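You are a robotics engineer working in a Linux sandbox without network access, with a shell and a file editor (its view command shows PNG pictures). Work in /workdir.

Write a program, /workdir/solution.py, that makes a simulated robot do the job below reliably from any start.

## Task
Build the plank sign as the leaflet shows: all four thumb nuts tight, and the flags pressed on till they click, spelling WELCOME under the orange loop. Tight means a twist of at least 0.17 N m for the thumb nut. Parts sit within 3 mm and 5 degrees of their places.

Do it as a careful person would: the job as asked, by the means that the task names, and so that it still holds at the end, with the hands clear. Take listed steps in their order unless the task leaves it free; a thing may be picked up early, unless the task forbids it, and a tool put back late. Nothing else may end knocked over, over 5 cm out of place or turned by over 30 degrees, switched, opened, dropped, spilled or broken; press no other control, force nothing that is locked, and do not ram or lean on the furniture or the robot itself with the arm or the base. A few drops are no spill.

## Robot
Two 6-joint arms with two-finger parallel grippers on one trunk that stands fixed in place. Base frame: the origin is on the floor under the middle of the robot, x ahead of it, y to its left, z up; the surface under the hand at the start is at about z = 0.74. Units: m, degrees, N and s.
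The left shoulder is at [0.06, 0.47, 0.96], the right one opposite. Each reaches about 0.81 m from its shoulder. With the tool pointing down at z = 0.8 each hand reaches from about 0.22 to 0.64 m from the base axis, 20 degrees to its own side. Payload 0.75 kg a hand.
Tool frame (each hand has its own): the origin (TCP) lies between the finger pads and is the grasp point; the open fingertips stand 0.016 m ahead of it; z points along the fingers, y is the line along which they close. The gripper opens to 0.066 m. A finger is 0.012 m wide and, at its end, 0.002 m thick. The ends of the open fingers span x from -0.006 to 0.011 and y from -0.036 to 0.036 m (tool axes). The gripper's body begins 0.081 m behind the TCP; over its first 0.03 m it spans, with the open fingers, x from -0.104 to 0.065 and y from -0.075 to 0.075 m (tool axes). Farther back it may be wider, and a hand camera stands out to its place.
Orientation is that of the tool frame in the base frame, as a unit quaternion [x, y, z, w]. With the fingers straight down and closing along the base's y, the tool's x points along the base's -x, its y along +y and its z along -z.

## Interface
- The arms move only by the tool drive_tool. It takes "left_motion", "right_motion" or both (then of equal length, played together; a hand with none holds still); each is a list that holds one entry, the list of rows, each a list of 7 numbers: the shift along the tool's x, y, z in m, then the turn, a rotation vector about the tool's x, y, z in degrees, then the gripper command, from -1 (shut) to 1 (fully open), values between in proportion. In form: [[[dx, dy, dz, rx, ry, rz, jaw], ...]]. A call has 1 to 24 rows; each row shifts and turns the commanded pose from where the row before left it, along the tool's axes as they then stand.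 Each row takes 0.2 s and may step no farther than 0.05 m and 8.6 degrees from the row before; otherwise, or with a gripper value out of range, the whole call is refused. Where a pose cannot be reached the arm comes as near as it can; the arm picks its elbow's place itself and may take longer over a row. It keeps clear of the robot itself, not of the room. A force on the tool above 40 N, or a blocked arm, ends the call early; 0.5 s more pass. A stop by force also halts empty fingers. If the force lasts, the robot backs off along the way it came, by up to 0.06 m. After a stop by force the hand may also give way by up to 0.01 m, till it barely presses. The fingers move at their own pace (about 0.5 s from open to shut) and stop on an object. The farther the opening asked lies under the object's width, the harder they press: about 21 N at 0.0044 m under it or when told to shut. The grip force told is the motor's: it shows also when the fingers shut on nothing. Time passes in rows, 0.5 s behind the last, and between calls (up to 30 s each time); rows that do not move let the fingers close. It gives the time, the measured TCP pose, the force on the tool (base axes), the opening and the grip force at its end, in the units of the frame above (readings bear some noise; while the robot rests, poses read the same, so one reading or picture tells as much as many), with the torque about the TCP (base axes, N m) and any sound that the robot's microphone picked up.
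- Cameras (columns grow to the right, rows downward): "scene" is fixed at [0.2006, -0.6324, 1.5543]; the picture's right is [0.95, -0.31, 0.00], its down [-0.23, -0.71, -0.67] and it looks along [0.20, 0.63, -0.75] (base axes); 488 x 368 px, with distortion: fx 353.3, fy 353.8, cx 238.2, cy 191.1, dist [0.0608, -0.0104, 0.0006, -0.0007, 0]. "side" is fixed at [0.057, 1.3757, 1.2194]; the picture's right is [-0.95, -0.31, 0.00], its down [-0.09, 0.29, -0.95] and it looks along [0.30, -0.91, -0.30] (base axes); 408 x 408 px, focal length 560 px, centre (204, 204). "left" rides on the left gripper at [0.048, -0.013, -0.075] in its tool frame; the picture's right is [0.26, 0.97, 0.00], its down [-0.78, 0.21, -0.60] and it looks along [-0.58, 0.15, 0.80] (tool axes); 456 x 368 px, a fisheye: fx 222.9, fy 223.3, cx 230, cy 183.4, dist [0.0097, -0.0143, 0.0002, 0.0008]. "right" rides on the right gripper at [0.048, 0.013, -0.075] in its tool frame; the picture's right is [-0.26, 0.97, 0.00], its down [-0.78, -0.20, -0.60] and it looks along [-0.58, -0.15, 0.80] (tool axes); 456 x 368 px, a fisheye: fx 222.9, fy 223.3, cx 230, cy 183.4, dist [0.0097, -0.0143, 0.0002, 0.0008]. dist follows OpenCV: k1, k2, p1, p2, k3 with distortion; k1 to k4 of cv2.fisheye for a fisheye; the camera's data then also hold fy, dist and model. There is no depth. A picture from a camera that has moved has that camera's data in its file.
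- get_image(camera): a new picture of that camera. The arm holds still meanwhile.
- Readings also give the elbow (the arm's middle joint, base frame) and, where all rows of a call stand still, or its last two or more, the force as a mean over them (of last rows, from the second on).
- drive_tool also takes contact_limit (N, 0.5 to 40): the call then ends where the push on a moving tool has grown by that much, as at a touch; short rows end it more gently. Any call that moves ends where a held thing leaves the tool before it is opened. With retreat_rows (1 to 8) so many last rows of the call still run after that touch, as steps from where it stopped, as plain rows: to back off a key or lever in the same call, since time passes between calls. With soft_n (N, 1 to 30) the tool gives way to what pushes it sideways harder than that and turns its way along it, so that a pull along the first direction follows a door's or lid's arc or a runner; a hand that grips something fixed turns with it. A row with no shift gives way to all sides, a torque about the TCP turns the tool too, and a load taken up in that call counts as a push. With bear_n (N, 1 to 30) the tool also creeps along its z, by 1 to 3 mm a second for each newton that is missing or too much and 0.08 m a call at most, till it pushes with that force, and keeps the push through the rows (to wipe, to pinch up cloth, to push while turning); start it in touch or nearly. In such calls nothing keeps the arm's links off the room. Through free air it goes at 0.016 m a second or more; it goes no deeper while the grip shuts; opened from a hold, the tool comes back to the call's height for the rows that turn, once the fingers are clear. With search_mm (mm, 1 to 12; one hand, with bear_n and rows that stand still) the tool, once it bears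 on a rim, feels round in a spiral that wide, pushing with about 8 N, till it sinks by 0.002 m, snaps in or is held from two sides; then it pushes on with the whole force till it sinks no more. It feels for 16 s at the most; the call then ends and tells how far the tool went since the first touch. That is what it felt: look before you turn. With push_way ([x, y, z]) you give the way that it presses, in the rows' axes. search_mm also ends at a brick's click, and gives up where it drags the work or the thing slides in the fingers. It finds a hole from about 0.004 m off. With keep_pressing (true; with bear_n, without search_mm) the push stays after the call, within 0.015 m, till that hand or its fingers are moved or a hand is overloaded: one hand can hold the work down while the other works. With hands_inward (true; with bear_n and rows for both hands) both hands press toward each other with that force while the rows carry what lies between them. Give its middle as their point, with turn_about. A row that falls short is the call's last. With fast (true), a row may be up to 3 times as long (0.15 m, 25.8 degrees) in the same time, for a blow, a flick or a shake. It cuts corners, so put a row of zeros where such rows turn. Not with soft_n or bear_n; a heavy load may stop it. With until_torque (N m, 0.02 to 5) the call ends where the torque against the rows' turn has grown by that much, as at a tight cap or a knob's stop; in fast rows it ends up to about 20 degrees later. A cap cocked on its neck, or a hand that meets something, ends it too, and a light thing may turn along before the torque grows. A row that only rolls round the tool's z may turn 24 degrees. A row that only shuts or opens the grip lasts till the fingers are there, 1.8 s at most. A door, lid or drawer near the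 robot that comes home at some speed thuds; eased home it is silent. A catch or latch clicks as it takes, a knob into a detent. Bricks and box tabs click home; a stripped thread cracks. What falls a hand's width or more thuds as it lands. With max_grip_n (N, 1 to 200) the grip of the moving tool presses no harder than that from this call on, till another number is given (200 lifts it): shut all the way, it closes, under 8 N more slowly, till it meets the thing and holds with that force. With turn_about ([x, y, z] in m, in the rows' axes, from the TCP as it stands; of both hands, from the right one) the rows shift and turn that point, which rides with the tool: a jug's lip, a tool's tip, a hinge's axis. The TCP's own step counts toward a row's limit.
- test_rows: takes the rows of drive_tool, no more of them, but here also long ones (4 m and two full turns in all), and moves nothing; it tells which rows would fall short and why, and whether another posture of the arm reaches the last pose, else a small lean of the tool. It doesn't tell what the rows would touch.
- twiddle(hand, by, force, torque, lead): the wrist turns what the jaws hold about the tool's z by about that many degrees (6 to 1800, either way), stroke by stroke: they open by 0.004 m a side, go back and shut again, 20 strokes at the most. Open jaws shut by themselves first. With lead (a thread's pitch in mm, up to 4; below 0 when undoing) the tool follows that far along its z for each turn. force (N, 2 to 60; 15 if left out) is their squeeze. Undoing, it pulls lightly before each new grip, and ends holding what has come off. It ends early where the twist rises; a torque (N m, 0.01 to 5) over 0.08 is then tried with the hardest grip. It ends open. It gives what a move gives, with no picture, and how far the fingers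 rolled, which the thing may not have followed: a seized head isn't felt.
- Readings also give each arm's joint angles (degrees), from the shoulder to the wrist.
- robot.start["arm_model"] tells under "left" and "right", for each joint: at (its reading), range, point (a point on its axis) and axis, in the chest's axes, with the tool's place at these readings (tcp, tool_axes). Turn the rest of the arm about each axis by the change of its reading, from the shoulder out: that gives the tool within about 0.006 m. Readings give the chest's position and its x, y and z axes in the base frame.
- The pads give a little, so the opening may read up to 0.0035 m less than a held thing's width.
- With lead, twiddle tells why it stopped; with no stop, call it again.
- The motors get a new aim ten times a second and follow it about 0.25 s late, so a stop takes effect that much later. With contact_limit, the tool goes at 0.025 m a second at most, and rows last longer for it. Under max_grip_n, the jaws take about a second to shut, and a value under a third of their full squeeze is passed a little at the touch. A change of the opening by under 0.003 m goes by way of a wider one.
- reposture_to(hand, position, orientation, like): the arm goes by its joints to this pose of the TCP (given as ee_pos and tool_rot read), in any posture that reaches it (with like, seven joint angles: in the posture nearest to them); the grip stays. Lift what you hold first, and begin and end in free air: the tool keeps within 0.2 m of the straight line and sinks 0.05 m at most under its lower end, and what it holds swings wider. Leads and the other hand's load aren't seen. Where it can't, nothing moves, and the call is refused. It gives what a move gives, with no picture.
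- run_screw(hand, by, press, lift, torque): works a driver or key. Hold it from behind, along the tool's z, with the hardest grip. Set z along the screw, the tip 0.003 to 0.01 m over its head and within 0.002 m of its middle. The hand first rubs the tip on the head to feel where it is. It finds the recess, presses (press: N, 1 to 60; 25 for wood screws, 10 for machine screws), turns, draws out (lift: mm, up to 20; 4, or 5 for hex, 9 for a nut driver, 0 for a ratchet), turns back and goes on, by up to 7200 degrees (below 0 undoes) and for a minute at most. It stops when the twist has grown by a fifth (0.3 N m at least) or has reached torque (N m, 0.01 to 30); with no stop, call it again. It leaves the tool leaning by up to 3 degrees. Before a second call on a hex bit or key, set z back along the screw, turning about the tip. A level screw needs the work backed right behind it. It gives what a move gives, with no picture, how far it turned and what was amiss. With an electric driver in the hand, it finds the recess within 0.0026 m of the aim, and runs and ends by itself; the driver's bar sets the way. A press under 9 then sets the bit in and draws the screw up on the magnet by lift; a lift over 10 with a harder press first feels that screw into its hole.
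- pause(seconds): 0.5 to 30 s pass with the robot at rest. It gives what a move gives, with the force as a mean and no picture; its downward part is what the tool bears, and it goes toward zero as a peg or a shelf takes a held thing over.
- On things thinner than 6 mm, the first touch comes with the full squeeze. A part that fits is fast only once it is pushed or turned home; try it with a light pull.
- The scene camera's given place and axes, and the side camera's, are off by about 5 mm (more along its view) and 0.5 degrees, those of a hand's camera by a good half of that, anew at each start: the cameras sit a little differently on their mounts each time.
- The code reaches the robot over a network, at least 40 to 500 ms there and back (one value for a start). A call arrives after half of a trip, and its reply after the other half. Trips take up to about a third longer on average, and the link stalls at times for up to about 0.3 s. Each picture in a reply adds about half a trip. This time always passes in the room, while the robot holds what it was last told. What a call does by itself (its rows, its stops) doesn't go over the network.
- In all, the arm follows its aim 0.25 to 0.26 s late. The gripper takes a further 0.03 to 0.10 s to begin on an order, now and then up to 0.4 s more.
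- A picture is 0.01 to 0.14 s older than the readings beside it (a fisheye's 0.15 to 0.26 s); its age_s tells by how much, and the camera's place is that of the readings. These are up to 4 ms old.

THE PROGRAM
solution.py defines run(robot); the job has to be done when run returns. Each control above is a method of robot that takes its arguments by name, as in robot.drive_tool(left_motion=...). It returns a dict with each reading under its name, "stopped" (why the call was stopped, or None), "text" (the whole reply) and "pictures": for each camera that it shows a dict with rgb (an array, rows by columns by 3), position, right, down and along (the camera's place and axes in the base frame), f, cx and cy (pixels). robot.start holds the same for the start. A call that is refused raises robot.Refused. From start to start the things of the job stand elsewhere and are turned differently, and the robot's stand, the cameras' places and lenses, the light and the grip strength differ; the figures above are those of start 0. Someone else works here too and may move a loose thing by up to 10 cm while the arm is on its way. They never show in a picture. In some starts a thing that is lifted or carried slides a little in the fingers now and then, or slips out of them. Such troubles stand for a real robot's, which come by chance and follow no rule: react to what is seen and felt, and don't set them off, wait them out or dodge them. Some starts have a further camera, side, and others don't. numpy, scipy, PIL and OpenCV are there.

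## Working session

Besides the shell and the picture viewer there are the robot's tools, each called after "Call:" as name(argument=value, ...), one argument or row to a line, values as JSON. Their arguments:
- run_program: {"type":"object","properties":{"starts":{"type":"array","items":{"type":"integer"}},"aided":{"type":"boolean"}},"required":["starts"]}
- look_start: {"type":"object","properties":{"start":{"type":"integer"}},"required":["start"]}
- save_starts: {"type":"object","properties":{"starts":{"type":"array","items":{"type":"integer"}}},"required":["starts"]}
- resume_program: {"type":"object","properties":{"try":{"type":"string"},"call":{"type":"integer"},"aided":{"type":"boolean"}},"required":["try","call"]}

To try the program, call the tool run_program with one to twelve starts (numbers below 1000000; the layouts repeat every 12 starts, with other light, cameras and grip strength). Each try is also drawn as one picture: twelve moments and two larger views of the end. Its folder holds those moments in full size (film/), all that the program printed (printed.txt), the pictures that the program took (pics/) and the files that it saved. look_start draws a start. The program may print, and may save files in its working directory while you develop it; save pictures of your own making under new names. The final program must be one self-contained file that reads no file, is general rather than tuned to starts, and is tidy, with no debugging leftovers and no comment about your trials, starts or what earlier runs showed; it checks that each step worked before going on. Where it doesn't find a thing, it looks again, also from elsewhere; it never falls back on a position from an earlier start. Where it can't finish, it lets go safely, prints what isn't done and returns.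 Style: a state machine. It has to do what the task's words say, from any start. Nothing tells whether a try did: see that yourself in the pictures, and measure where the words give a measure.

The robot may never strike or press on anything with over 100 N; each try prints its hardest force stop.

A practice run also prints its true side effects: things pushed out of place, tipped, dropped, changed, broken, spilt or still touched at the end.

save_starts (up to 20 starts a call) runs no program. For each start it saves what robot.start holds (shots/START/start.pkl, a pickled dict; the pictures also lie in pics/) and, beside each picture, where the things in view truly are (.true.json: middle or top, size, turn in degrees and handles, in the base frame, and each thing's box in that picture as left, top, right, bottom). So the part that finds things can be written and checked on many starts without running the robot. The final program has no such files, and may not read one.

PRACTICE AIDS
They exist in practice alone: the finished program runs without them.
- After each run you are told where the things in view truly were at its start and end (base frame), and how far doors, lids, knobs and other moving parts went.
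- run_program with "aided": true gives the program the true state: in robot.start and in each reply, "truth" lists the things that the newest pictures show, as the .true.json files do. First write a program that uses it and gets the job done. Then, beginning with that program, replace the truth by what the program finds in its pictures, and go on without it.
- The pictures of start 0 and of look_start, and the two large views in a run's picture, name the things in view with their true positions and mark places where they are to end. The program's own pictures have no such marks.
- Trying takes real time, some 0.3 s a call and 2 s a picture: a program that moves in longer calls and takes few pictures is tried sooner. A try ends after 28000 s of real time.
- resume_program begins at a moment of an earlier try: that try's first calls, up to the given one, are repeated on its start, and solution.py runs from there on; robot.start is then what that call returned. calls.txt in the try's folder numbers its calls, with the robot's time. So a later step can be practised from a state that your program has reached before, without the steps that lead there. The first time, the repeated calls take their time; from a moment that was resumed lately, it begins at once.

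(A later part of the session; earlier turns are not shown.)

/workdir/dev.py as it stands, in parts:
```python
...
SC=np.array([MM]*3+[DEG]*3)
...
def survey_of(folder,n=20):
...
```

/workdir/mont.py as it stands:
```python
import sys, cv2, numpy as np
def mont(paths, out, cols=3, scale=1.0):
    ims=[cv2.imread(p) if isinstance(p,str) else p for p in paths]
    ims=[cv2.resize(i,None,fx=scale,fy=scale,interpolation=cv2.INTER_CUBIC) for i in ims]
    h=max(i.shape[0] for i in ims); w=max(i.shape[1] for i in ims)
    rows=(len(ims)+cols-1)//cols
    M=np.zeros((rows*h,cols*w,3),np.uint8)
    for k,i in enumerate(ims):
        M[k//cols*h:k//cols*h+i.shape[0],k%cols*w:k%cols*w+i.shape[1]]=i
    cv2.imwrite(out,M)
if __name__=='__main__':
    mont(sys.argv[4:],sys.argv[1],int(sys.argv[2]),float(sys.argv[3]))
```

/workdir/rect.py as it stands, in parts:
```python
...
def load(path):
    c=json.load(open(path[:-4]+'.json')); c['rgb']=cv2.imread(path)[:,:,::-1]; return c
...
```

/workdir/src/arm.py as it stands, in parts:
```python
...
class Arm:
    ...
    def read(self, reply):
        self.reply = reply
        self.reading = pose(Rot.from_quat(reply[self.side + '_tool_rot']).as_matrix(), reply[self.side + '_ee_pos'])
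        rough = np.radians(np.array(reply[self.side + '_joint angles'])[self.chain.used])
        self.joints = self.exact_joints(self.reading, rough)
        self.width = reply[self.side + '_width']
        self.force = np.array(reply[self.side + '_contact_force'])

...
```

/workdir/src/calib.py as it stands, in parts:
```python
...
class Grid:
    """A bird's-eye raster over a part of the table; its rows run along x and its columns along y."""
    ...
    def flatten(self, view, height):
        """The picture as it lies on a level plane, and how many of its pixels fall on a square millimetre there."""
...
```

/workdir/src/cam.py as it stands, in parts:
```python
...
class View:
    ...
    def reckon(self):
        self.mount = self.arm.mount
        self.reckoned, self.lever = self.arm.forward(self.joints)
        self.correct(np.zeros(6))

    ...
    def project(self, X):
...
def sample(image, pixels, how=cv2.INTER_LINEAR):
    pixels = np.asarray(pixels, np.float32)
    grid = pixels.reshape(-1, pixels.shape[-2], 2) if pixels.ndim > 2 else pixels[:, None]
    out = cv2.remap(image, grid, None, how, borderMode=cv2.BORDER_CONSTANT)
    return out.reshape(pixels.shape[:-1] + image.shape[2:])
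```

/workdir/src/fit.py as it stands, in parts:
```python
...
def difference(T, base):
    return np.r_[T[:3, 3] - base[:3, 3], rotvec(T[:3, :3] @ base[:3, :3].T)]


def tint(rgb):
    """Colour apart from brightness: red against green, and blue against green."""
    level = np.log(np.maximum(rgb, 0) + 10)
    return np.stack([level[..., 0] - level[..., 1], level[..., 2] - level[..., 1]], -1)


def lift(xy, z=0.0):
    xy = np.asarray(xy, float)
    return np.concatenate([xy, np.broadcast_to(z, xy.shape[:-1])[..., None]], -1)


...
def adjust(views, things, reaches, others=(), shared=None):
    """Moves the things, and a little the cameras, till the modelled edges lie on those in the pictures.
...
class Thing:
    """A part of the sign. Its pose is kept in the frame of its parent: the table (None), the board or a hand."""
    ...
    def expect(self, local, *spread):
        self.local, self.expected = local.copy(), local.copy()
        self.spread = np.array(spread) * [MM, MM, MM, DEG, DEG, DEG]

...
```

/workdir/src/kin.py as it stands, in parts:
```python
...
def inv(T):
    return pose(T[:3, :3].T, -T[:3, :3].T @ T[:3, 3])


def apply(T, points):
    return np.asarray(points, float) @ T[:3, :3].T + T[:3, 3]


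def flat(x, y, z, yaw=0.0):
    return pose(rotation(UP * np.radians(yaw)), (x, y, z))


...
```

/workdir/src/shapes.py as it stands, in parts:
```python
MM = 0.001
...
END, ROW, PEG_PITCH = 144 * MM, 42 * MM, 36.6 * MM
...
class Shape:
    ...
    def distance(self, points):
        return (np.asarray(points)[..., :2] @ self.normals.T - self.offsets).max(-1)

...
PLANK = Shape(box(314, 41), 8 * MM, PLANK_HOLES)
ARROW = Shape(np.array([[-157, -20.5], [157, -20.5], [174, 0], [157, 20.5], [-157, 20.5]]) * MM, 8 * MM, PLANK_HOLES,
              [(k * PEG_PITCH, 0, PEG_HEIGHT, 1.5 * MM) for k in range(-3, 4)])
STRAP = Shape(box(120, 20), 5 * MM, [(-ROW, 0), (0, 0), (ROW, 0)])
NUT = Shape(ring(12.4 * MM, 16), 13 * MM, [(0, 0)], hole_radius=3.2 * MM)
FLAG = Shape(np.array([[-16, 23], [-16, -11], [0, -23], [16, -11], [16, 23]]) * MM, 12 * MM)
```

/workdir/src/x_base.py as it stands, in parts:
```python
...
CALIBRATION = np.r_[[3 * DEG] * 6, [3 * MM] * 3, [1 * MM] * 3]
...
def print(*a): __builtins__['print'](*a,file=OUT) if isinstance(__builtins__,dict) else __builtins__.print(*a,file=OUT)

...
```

View /workdir/v/a.png

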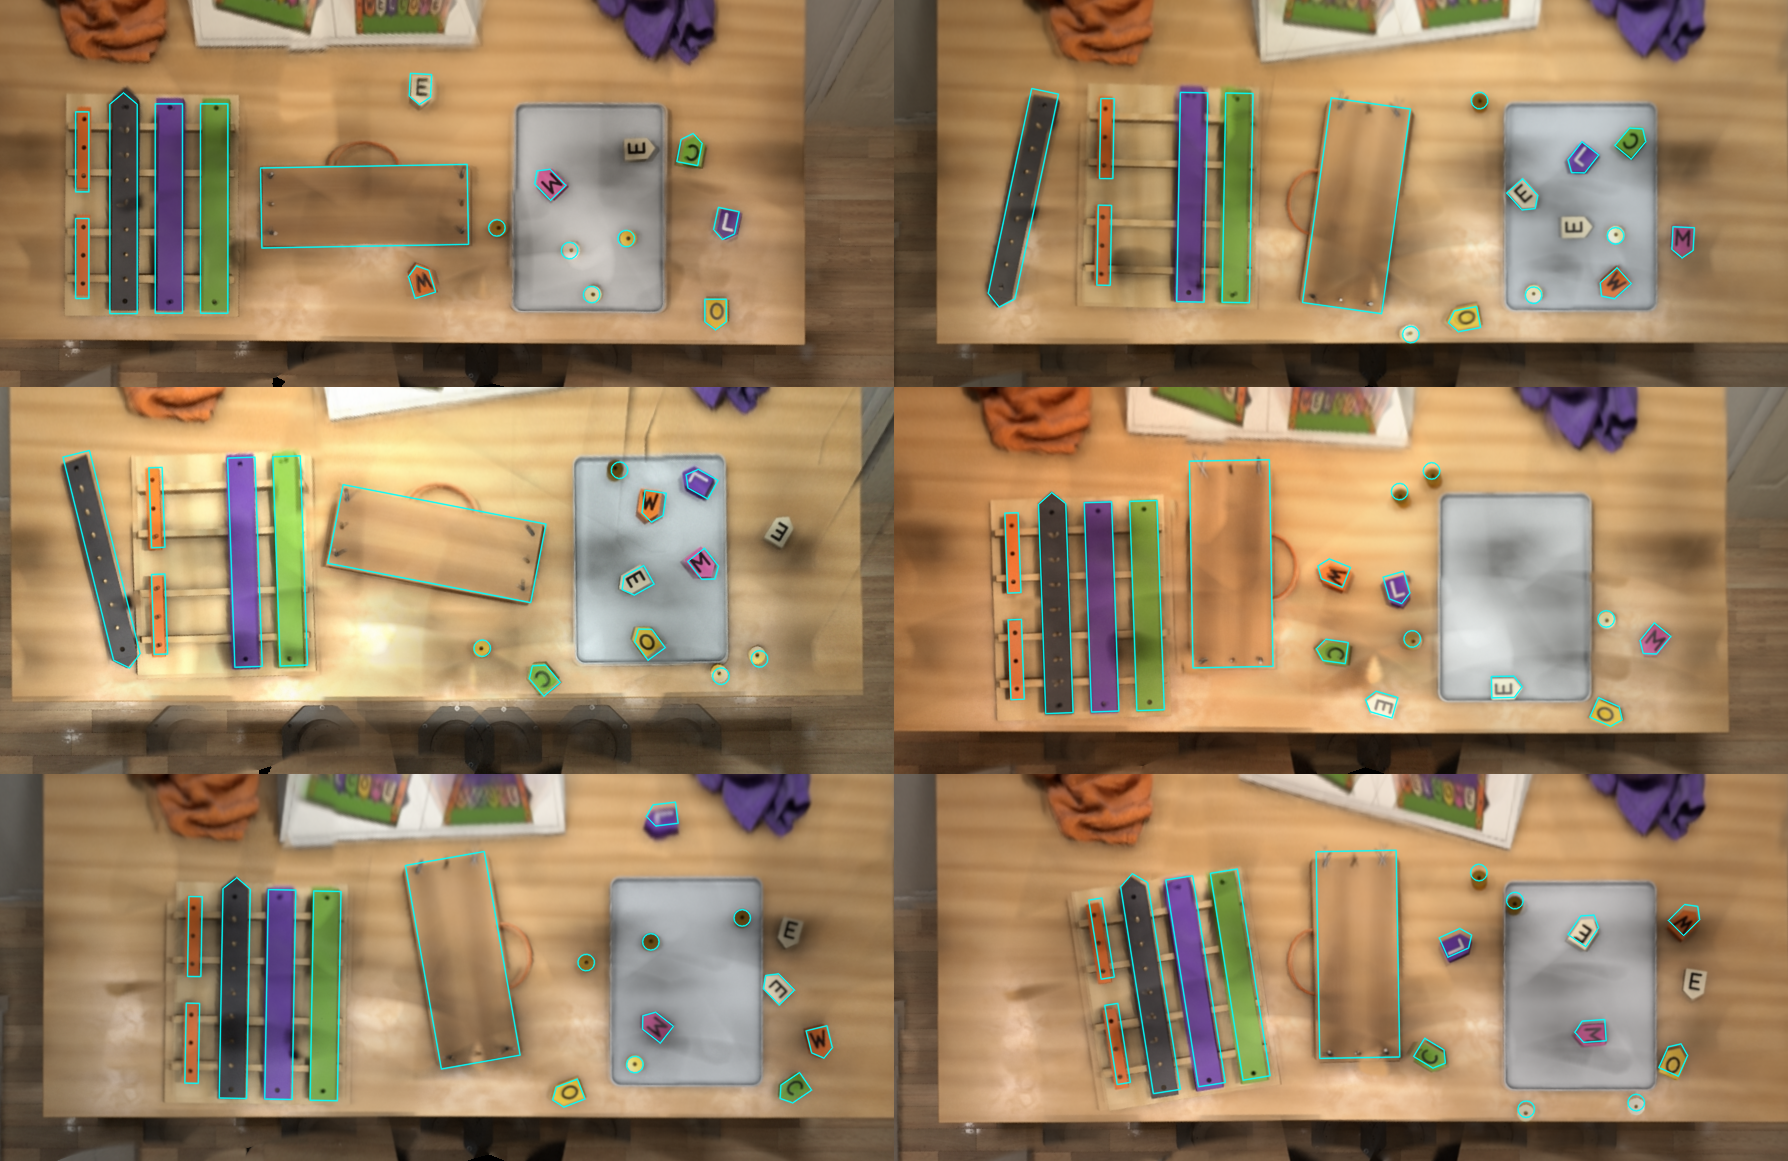

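```bash
cd /workdir && cat > w3.py <<'EOF'
exec(open('dev.py').read())
rows=[]; out={}
for s in range(12):
    arms,views,truth=survey_of(f'runs/021_start{s}')
    for a,e in zip(arms,pickle.load(open(f'v/cal{s}.pkl','rb'))): a.errors=e
    things=[]
    for n,sh,T in truth:
        if s==4 and sh is ARROW: continue
        t=Thing(n,sh); t.expect(T,8,8,.3,.05,.05,2); things.append(t)
    for v in views: v.reckon(); v.spread=WANDER
    c=adjust(views,things,(10,6,4,3),shared={a:CALIBRATION for a in arms})
    for a in arms: a.errors=a.errors+c[a]
    pickle.dump([a.errors for a in arms],open(f'v/cal2_{s}.pkl','wb'))
    d=np.array([difference(t.T,t.expected)/SC for t in things]); print(s,'shift',np.median(d,0)[[0,1,5]],'sd',d.std(0)[[0,1,5]],'minmatch',min((round(t.match,2),t.name) for t in things))
    tab=[]
    for a in arms:
        g=Grid((.27,-.5),(.65,.6),4*MM); px=[]
        for v in views:
            if v.arm is a: im,w=g.flatten(v,.74); px.append(np.median(tint(im[w>.1]),0))
        tab.append(np.median(px,0))
    print('  table',*tab)
    crops={}
    for t in things:
        g=Grid((-.027,-.027),(.027,.027),.5*MM); P=apply(t.T,lift(g.places)); S=W=0
        for v in views:
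            X=apply(inv(v.T),P); u=v.project(X); w=sample(v.clear,u)*(.2/np.linalg.norm(X,axis=2))**9*(X[...,2]>0); S=S+sample(v.rgb,u)*w[...,None]; W=W+w
        im=S/(W[...,None]+1e-12); inside=(t.shape.distance(g.places)<-.002)&((t.shape.distance(g.places)>-.005)|(t.shape is not FLAG))
        out.setdefault(t.name,[]).append(np.median(tint(im[inside]),0)-tab[t.T[1,3]<.1])
        if t.shape in(FLAG,NUT): crops.setdefault(t.name,[]).append(im.transpose(1,0,2)[::-1,:,::-1].clip(0,255).astype(np.uint8))
    rows.append(np.vstack([c for n in sorted(crops) for c in crops[n]][:9]))
cv2.imwrite('v/a.png',np.hstack(rows))
for n,v in out.items(): v=np.array(v); print(n,np.median(v,0),v.min(0),v.max(0))
EOF
python3 w3.py
```

```text
0 shift [ 1.42 -1.02 -0.12] sd [1.   1.47 0.27] minmatch (np.float64(0.93), 'thumb nut')
  table [ 0.24 -0.37] [ 0.24 -0.35]Traceback (most recent call last):
  File "/workdir/w3.py", line 28, in <module>
    out.setdefault(t.name,[]).append(np.median(tint(im[inside]),0)-tab[t.T[1,3]<.1])
                                                                   ~~~^^^^^^^^^^^^^
TypeError: list indices must be integers or slices, not numpy.bool
```

View /workdir/v/a.png

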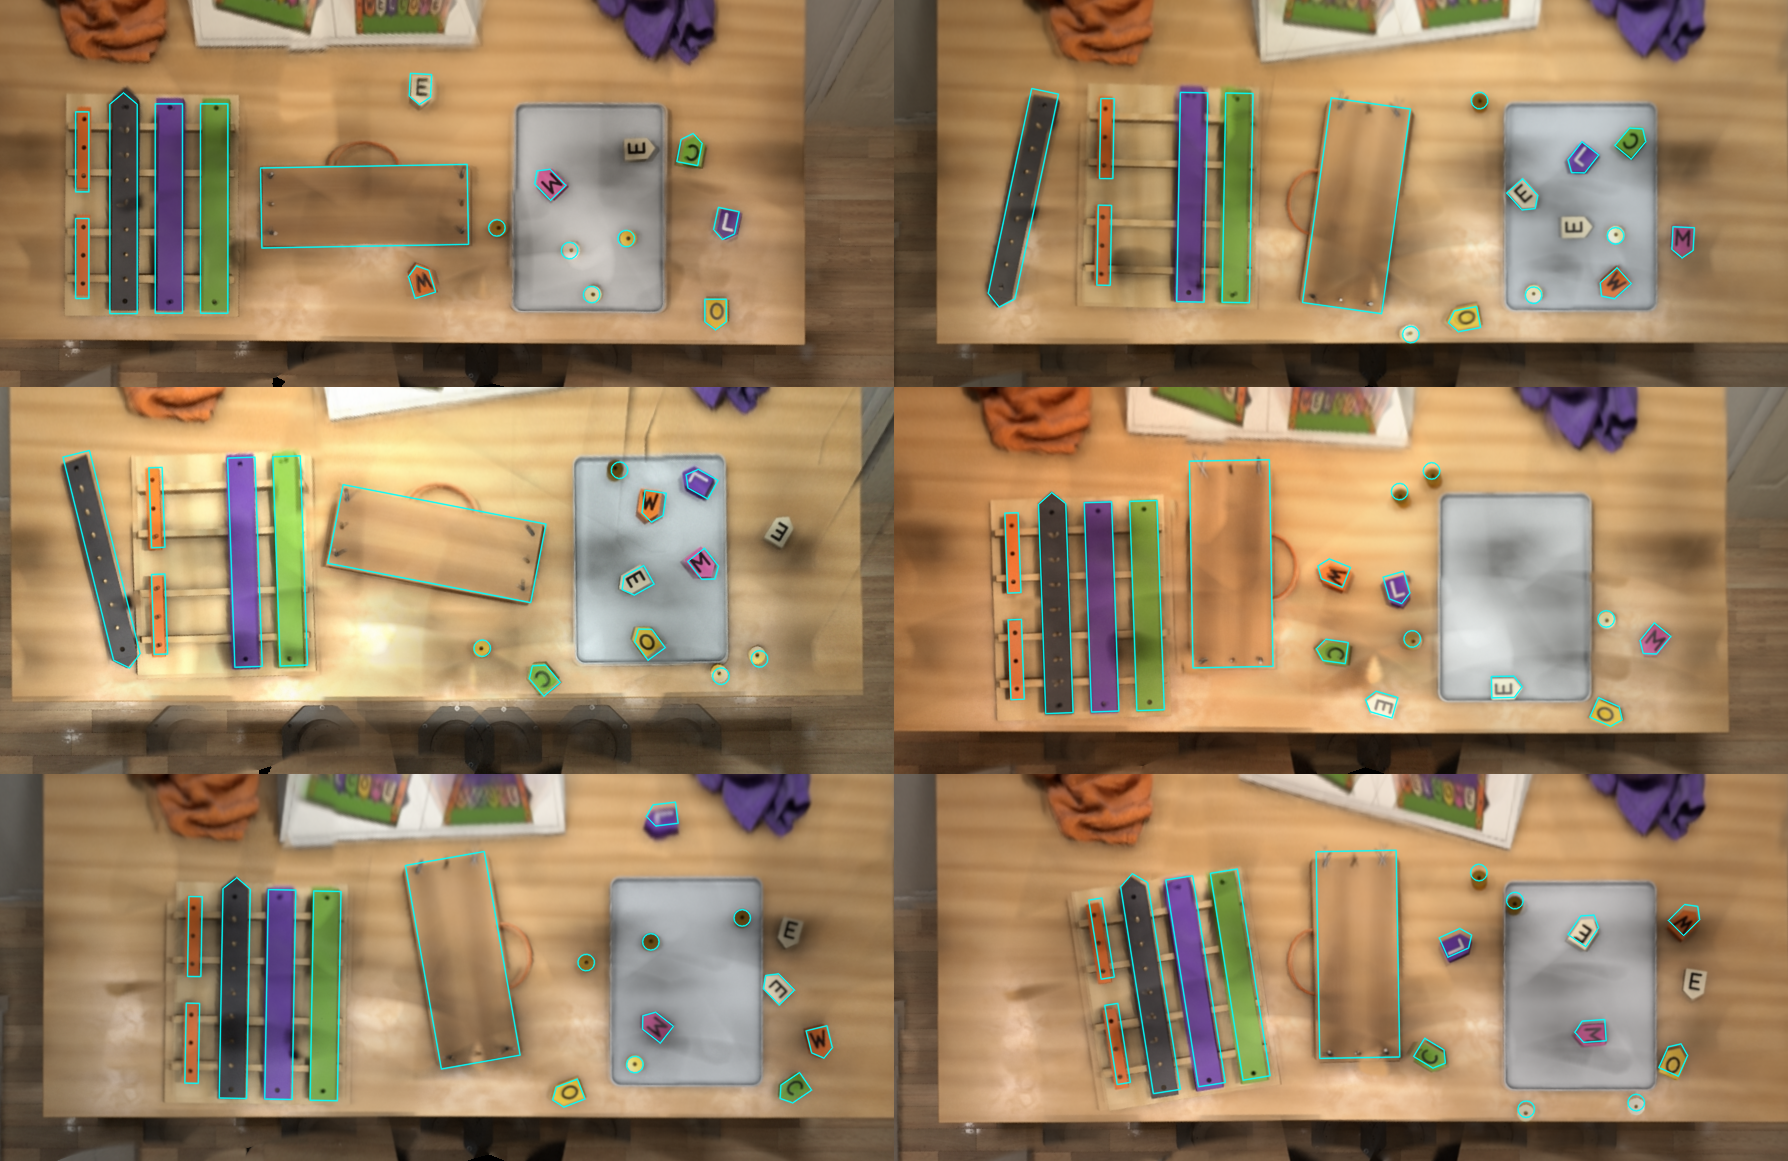

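```bash
cd /workdir && sed -i 's/tab\[t.T\[1,3\]<.1\]/tab[int(t.T[1,3]<.1)]/' w3.py && OMP_NUM_THREADS=1 python3 w3.py && python3 -c "
import cv2; a=cv2.imread('v/a.png'); cv2.imwrite('v/b.png',a[:648])"
```

```text
0 shift [ 1.42 -1.02 -0.12] sd [1.   1.47 0.27] minmatch (np.float64(0.93), 'thumb nut')
  table [ 0.24 -0.37] [ 0.24 -0.35]
1 shift [ 1.42 -0.9  -0.02] sd [0.62 1.49 0.21] minmatch (np.float64(0.84), 'thumb nut')
  table [ 0.23 -0.33] [ 0.16 -0.26]
2 shift [ 1.57 -0.04  0.  ] sd [0.87 1.85 0.35] minmatch (np.float64(0.78), 'thumb nut')
  table [ 0.23 -0.4 ] [ 0.16 -0.25]
3 shift [ 0.97 -0.09  0.01] sd [1.02 1.78 0.26] minmatch (np.float64(0.88), 'black plank')
  table [ 0.14 -0.31] [ 0.19 -0.3 ]
4 shift [ 0.93  0.39 -0.  ] sd [1.29 1.8  0.28] minmatch (np.float64(0.87), 'thumb nut')
  table [ 0.14 -0.31] [ 0.15 -0.29]
5 shift [ 0.96 -0.45  0.47] sd [2.2  2.32 0.42] minmatch (np.float64(0.87), 'thumb nut')
  table [ 0.22 -0.35] [ 0.21 -0.33]
6 shift [-2.15 -0.31  0.21] sd [0.76 1.59 0.27] minmatch (np.float64(0.89), 'yellow letter flag')
  table [ 0.17 -0.31] [ 0.17 -0.3 ]
7 shift [-0.38  0.39 -0.01] sd [0.96 2.05 0.25] minmatch (np.float64(0.74), 'thumb nut')
  table [ 0.3  -0.41] [ 0.18 -0.32]
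8 shift [1.05 0.06 0.04] sd [0.81 2.   0.22] minmatch (np.float64(0.82), 'thumb nut')
  table [ 0.19 -0.3 ] [ 0.16 -0.21]
9 shift [ 2.77  0.28 -0.  ] sd [0.63 1.59 0.36] minmatch (np.float64(0.88), 'thumb nut')
  table [ 0.26 -0.35] [ 0.24 -0.34]
10 shift [1.53 0.33 0.35] sd [1.44 1.66 0.5 ] minmatch (np.float64(0.88), 'thumb nut')
  table [ 0.21 -0.37] [ 0.18 -0.29]
11 shift [-2.78  0.08 -0.01] sd [2.31 1.49 0.18] minmatch (np.float64(0.21), 'purple letter flag')
  table [ 0.25 -0.34] [ 0.19 -0.22]
sign backing board [ 0.06 -0.06] [ 0.04 -0.15] [ 0.1  -0.02]
purple plank [0.14 0.94] [0.1 0.9] [0.17 1.  ]
black plank [-0.17  0.33] [-0.18  0.31] [-0.13  0.34]
green plank [-0.47 -0.42] [-0.49 -0.47] [-0.42 -0.37]
end strap [ 0.38 -0.31] [ 0.31 -0.52] [ 0.44 -0.13]
thumb nut [-0.06 -0.23] [-0.2  -0.81] [0.15 0.22]
orange letter flag [ 0.41 -0.4 ] [ 0.26 -0.55] [ 0.47 -0.21]
cream letter flag [-0.13  0.16] [-0.17  0.07] [-0.1   0.26]
purple letter flag [0.21 0.99] [0.06 0.23] [0.27 1.06]
green letter flag [-0.47 -0.52] [-0.5 -0.6] [-0.41 -0.39]
yellow letter flag [-0.01 -0.64] [-0.08 -0.8 ] [ 0.02 -0.47]
pink letter flag [0.42 0.64] [0.38 0.58] [0.45 0.72]
```

View /workdir/v/a.png

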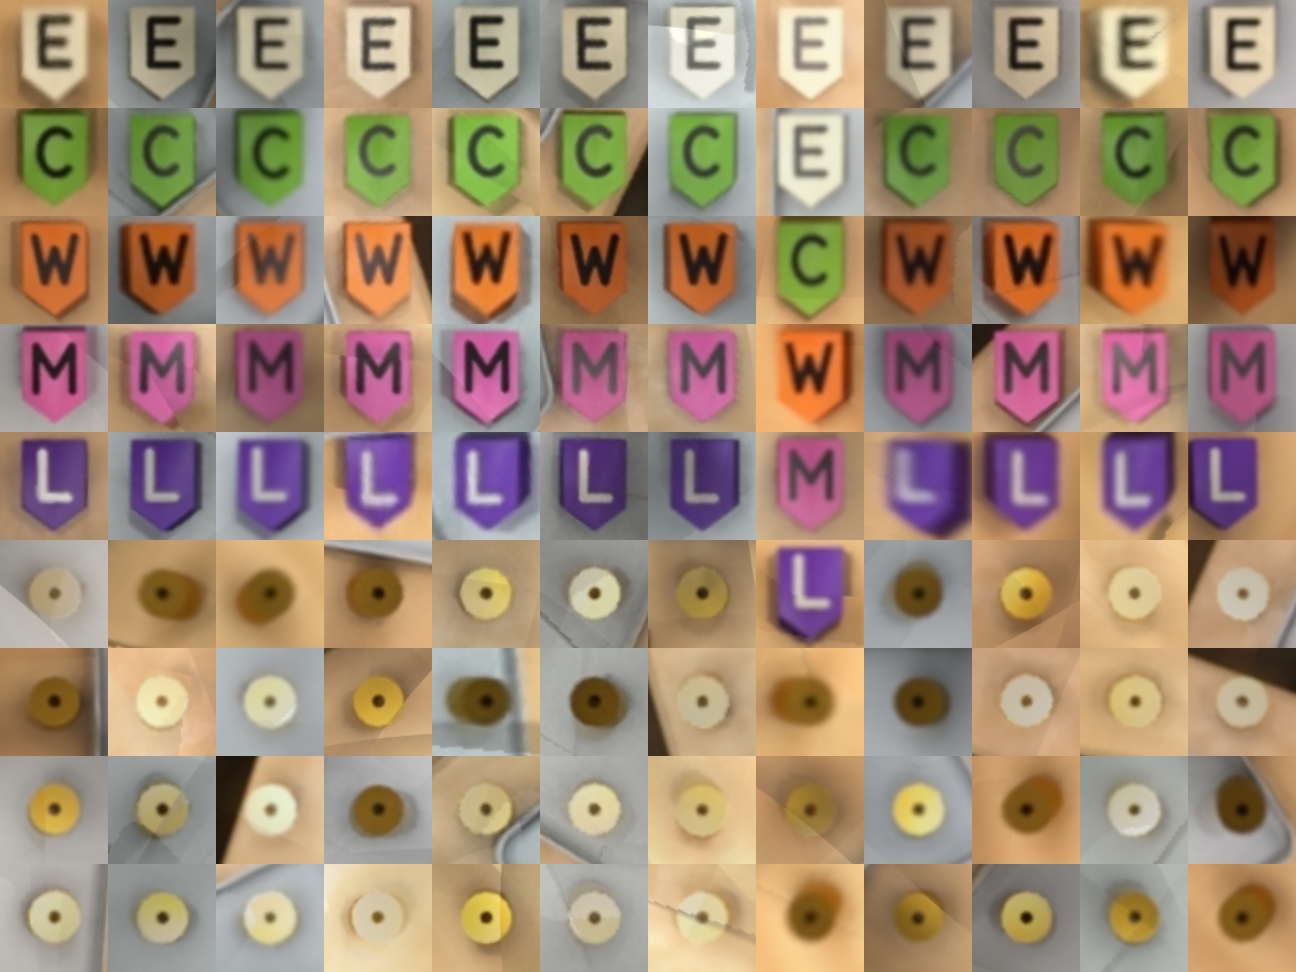

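```bash
cd /workdir && cat > t6.py <<'EOF'
exec(open('dev.py').read())
ims=[]
for s in (7,9):
    arms,views,truth=survey_of(f'runs/021_start{s}')
    for a,e in zip(arms,pickle.load(open(f'v/cal2_{s}.pkl','rb'))): a.errors=e
    for v in views: v.reckon()
    # look at leaflet on a leaning plane
    for k in (1,4):
        v=views[k]; ys=np.linspace(.36,-.14,800); ss=np.linspace(.16,-.02,290)
        P=np.stack(np.broadcast_arrays(.70+ss[:,None]*.45,ys[None,:],.745+ss[:,None]*.89),-1)
        ims.append(sample(v.rgb,v.project(apply(inv(v.T),P)),cv2.INTER_CUBIC).clip(0,255).astype(np.uint8)[:,:,::-1])
mont(ims,'v/a.png',2,1)
EOF
python3 t6.py; ls pics v | head -60 | tr '\n' ' '
```

```text
pics:  v: T.pkl a.png b.png cal0.pkl cal1.pkl cal10.pkl cal11.pkl cal2.pkl cal2_0.pkl cal2_1.pkl cal2_10.pkl cal2_11.pkl cal2_2.pkl cal2_3.pkl cal2_4.pkl cal2_5.pkl cal2_6.pkl cal2_7.pkl cal2_8.pkl cal2_9.pkl cal3.pkl cal4.pkl cal5.pkl cal6.pkl cal7.pkl cal8.pkl cal9.pkl m0.png m1.png m10.png m11.png m2.png m3.png m4.png m5.png m6.png m7.png m8.png m9.png o1.txt o2.txt 
```

View /workdir/v/a.png

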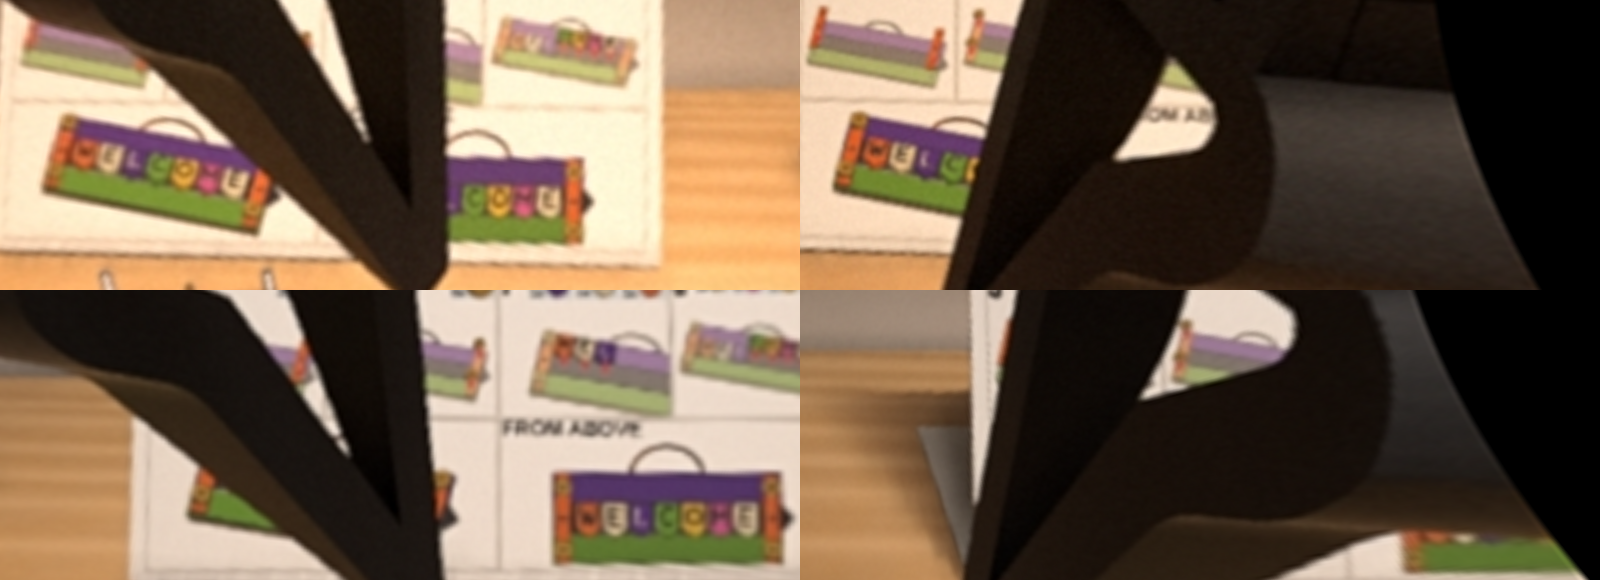

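```bash
cd /workdir && cat > t7.py <<'EOF'
exec(open('dev.py').read())
a=cv2.imread('v/a.png')[290:,:800]
# template of the sign without flags, 2 px/mm
g=Grid((-.18,-.08),(.19,.08),.5*MM); P=g.places; T=np.full(P.shape[:2]+(3,),200,np.float32)
def put(sh,F,c): T[sh.distance(apply(inv(F),lift(P)))<0]=c
put(PLANK,flat(0,ROW,0),(95,45,70)); put(PLANK,flat(0,-ROW,0),(35,120,75)); put(ARROW,flat(0,0,0),(35,35,40))
for s in(-1,1): put(STRAP,flat(s*END,0,0,90),(35,95,195))
T=np.ascontiguousarray(T.transpose(1,0,2)[::-1]); M=np.ones(T.shape[:2],np.uint8); M[100:230,100:620]=0
src=np.float32([[46,35],[674,35],[674,285],[46,285]]); dst=np.float32([[553,182],[782,182],[782,274],[553,274]])
H=cv2.getPerspectiveTransform(src,dst); w=cv2.warpPerspective(a.astype(np.float32),H,T.shape[1::-1],flags=cv2.INTER_CUBIC|cv2.WARP_INVERSE_MAP)
f=lambda i:cv2.GaussianBlur(i,(0,0),3).mean(2)
_,W=cv2.findTransformECC(f(w),f(T),np.eye(3,dtype=np.float32),cv2.MOTION_HOMOGRAPHY,(3,100,1e-6),M,1)
w=cv2.warpPerspective(w,W,T.shape[1::-1],flags=cv2.INTER_CUBIC).clip(0,255).astype(np.uint8); w=cv2.resize(w,None,fx=2,fy=2,interpolation=cv2.INTER_CUBIC)
def line(sh,F,c): u=apply(F,lift(sh.outline)); cv2.polylines(w,[np.int32(np.c_[(u[:,0]+.18)*4000,(.0795-u[:,1])*4000])],True,c,1,cv2.LINE_AA)
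for y in(ROW,-ROW): line(PLANK,flat(0,y,0),(255,255,0))
for s in(-1,1): line(STRAP,flat(s*END,0,0,90),(255,255,0))
for k in range(-3,4): line(FLAG,flat(k*PEG_PITCH,-.003,0),(255,255,255))
cv2.imwrite('v/b.png',w)
EOF
python3 t7.py
```

```text
(no output)
```

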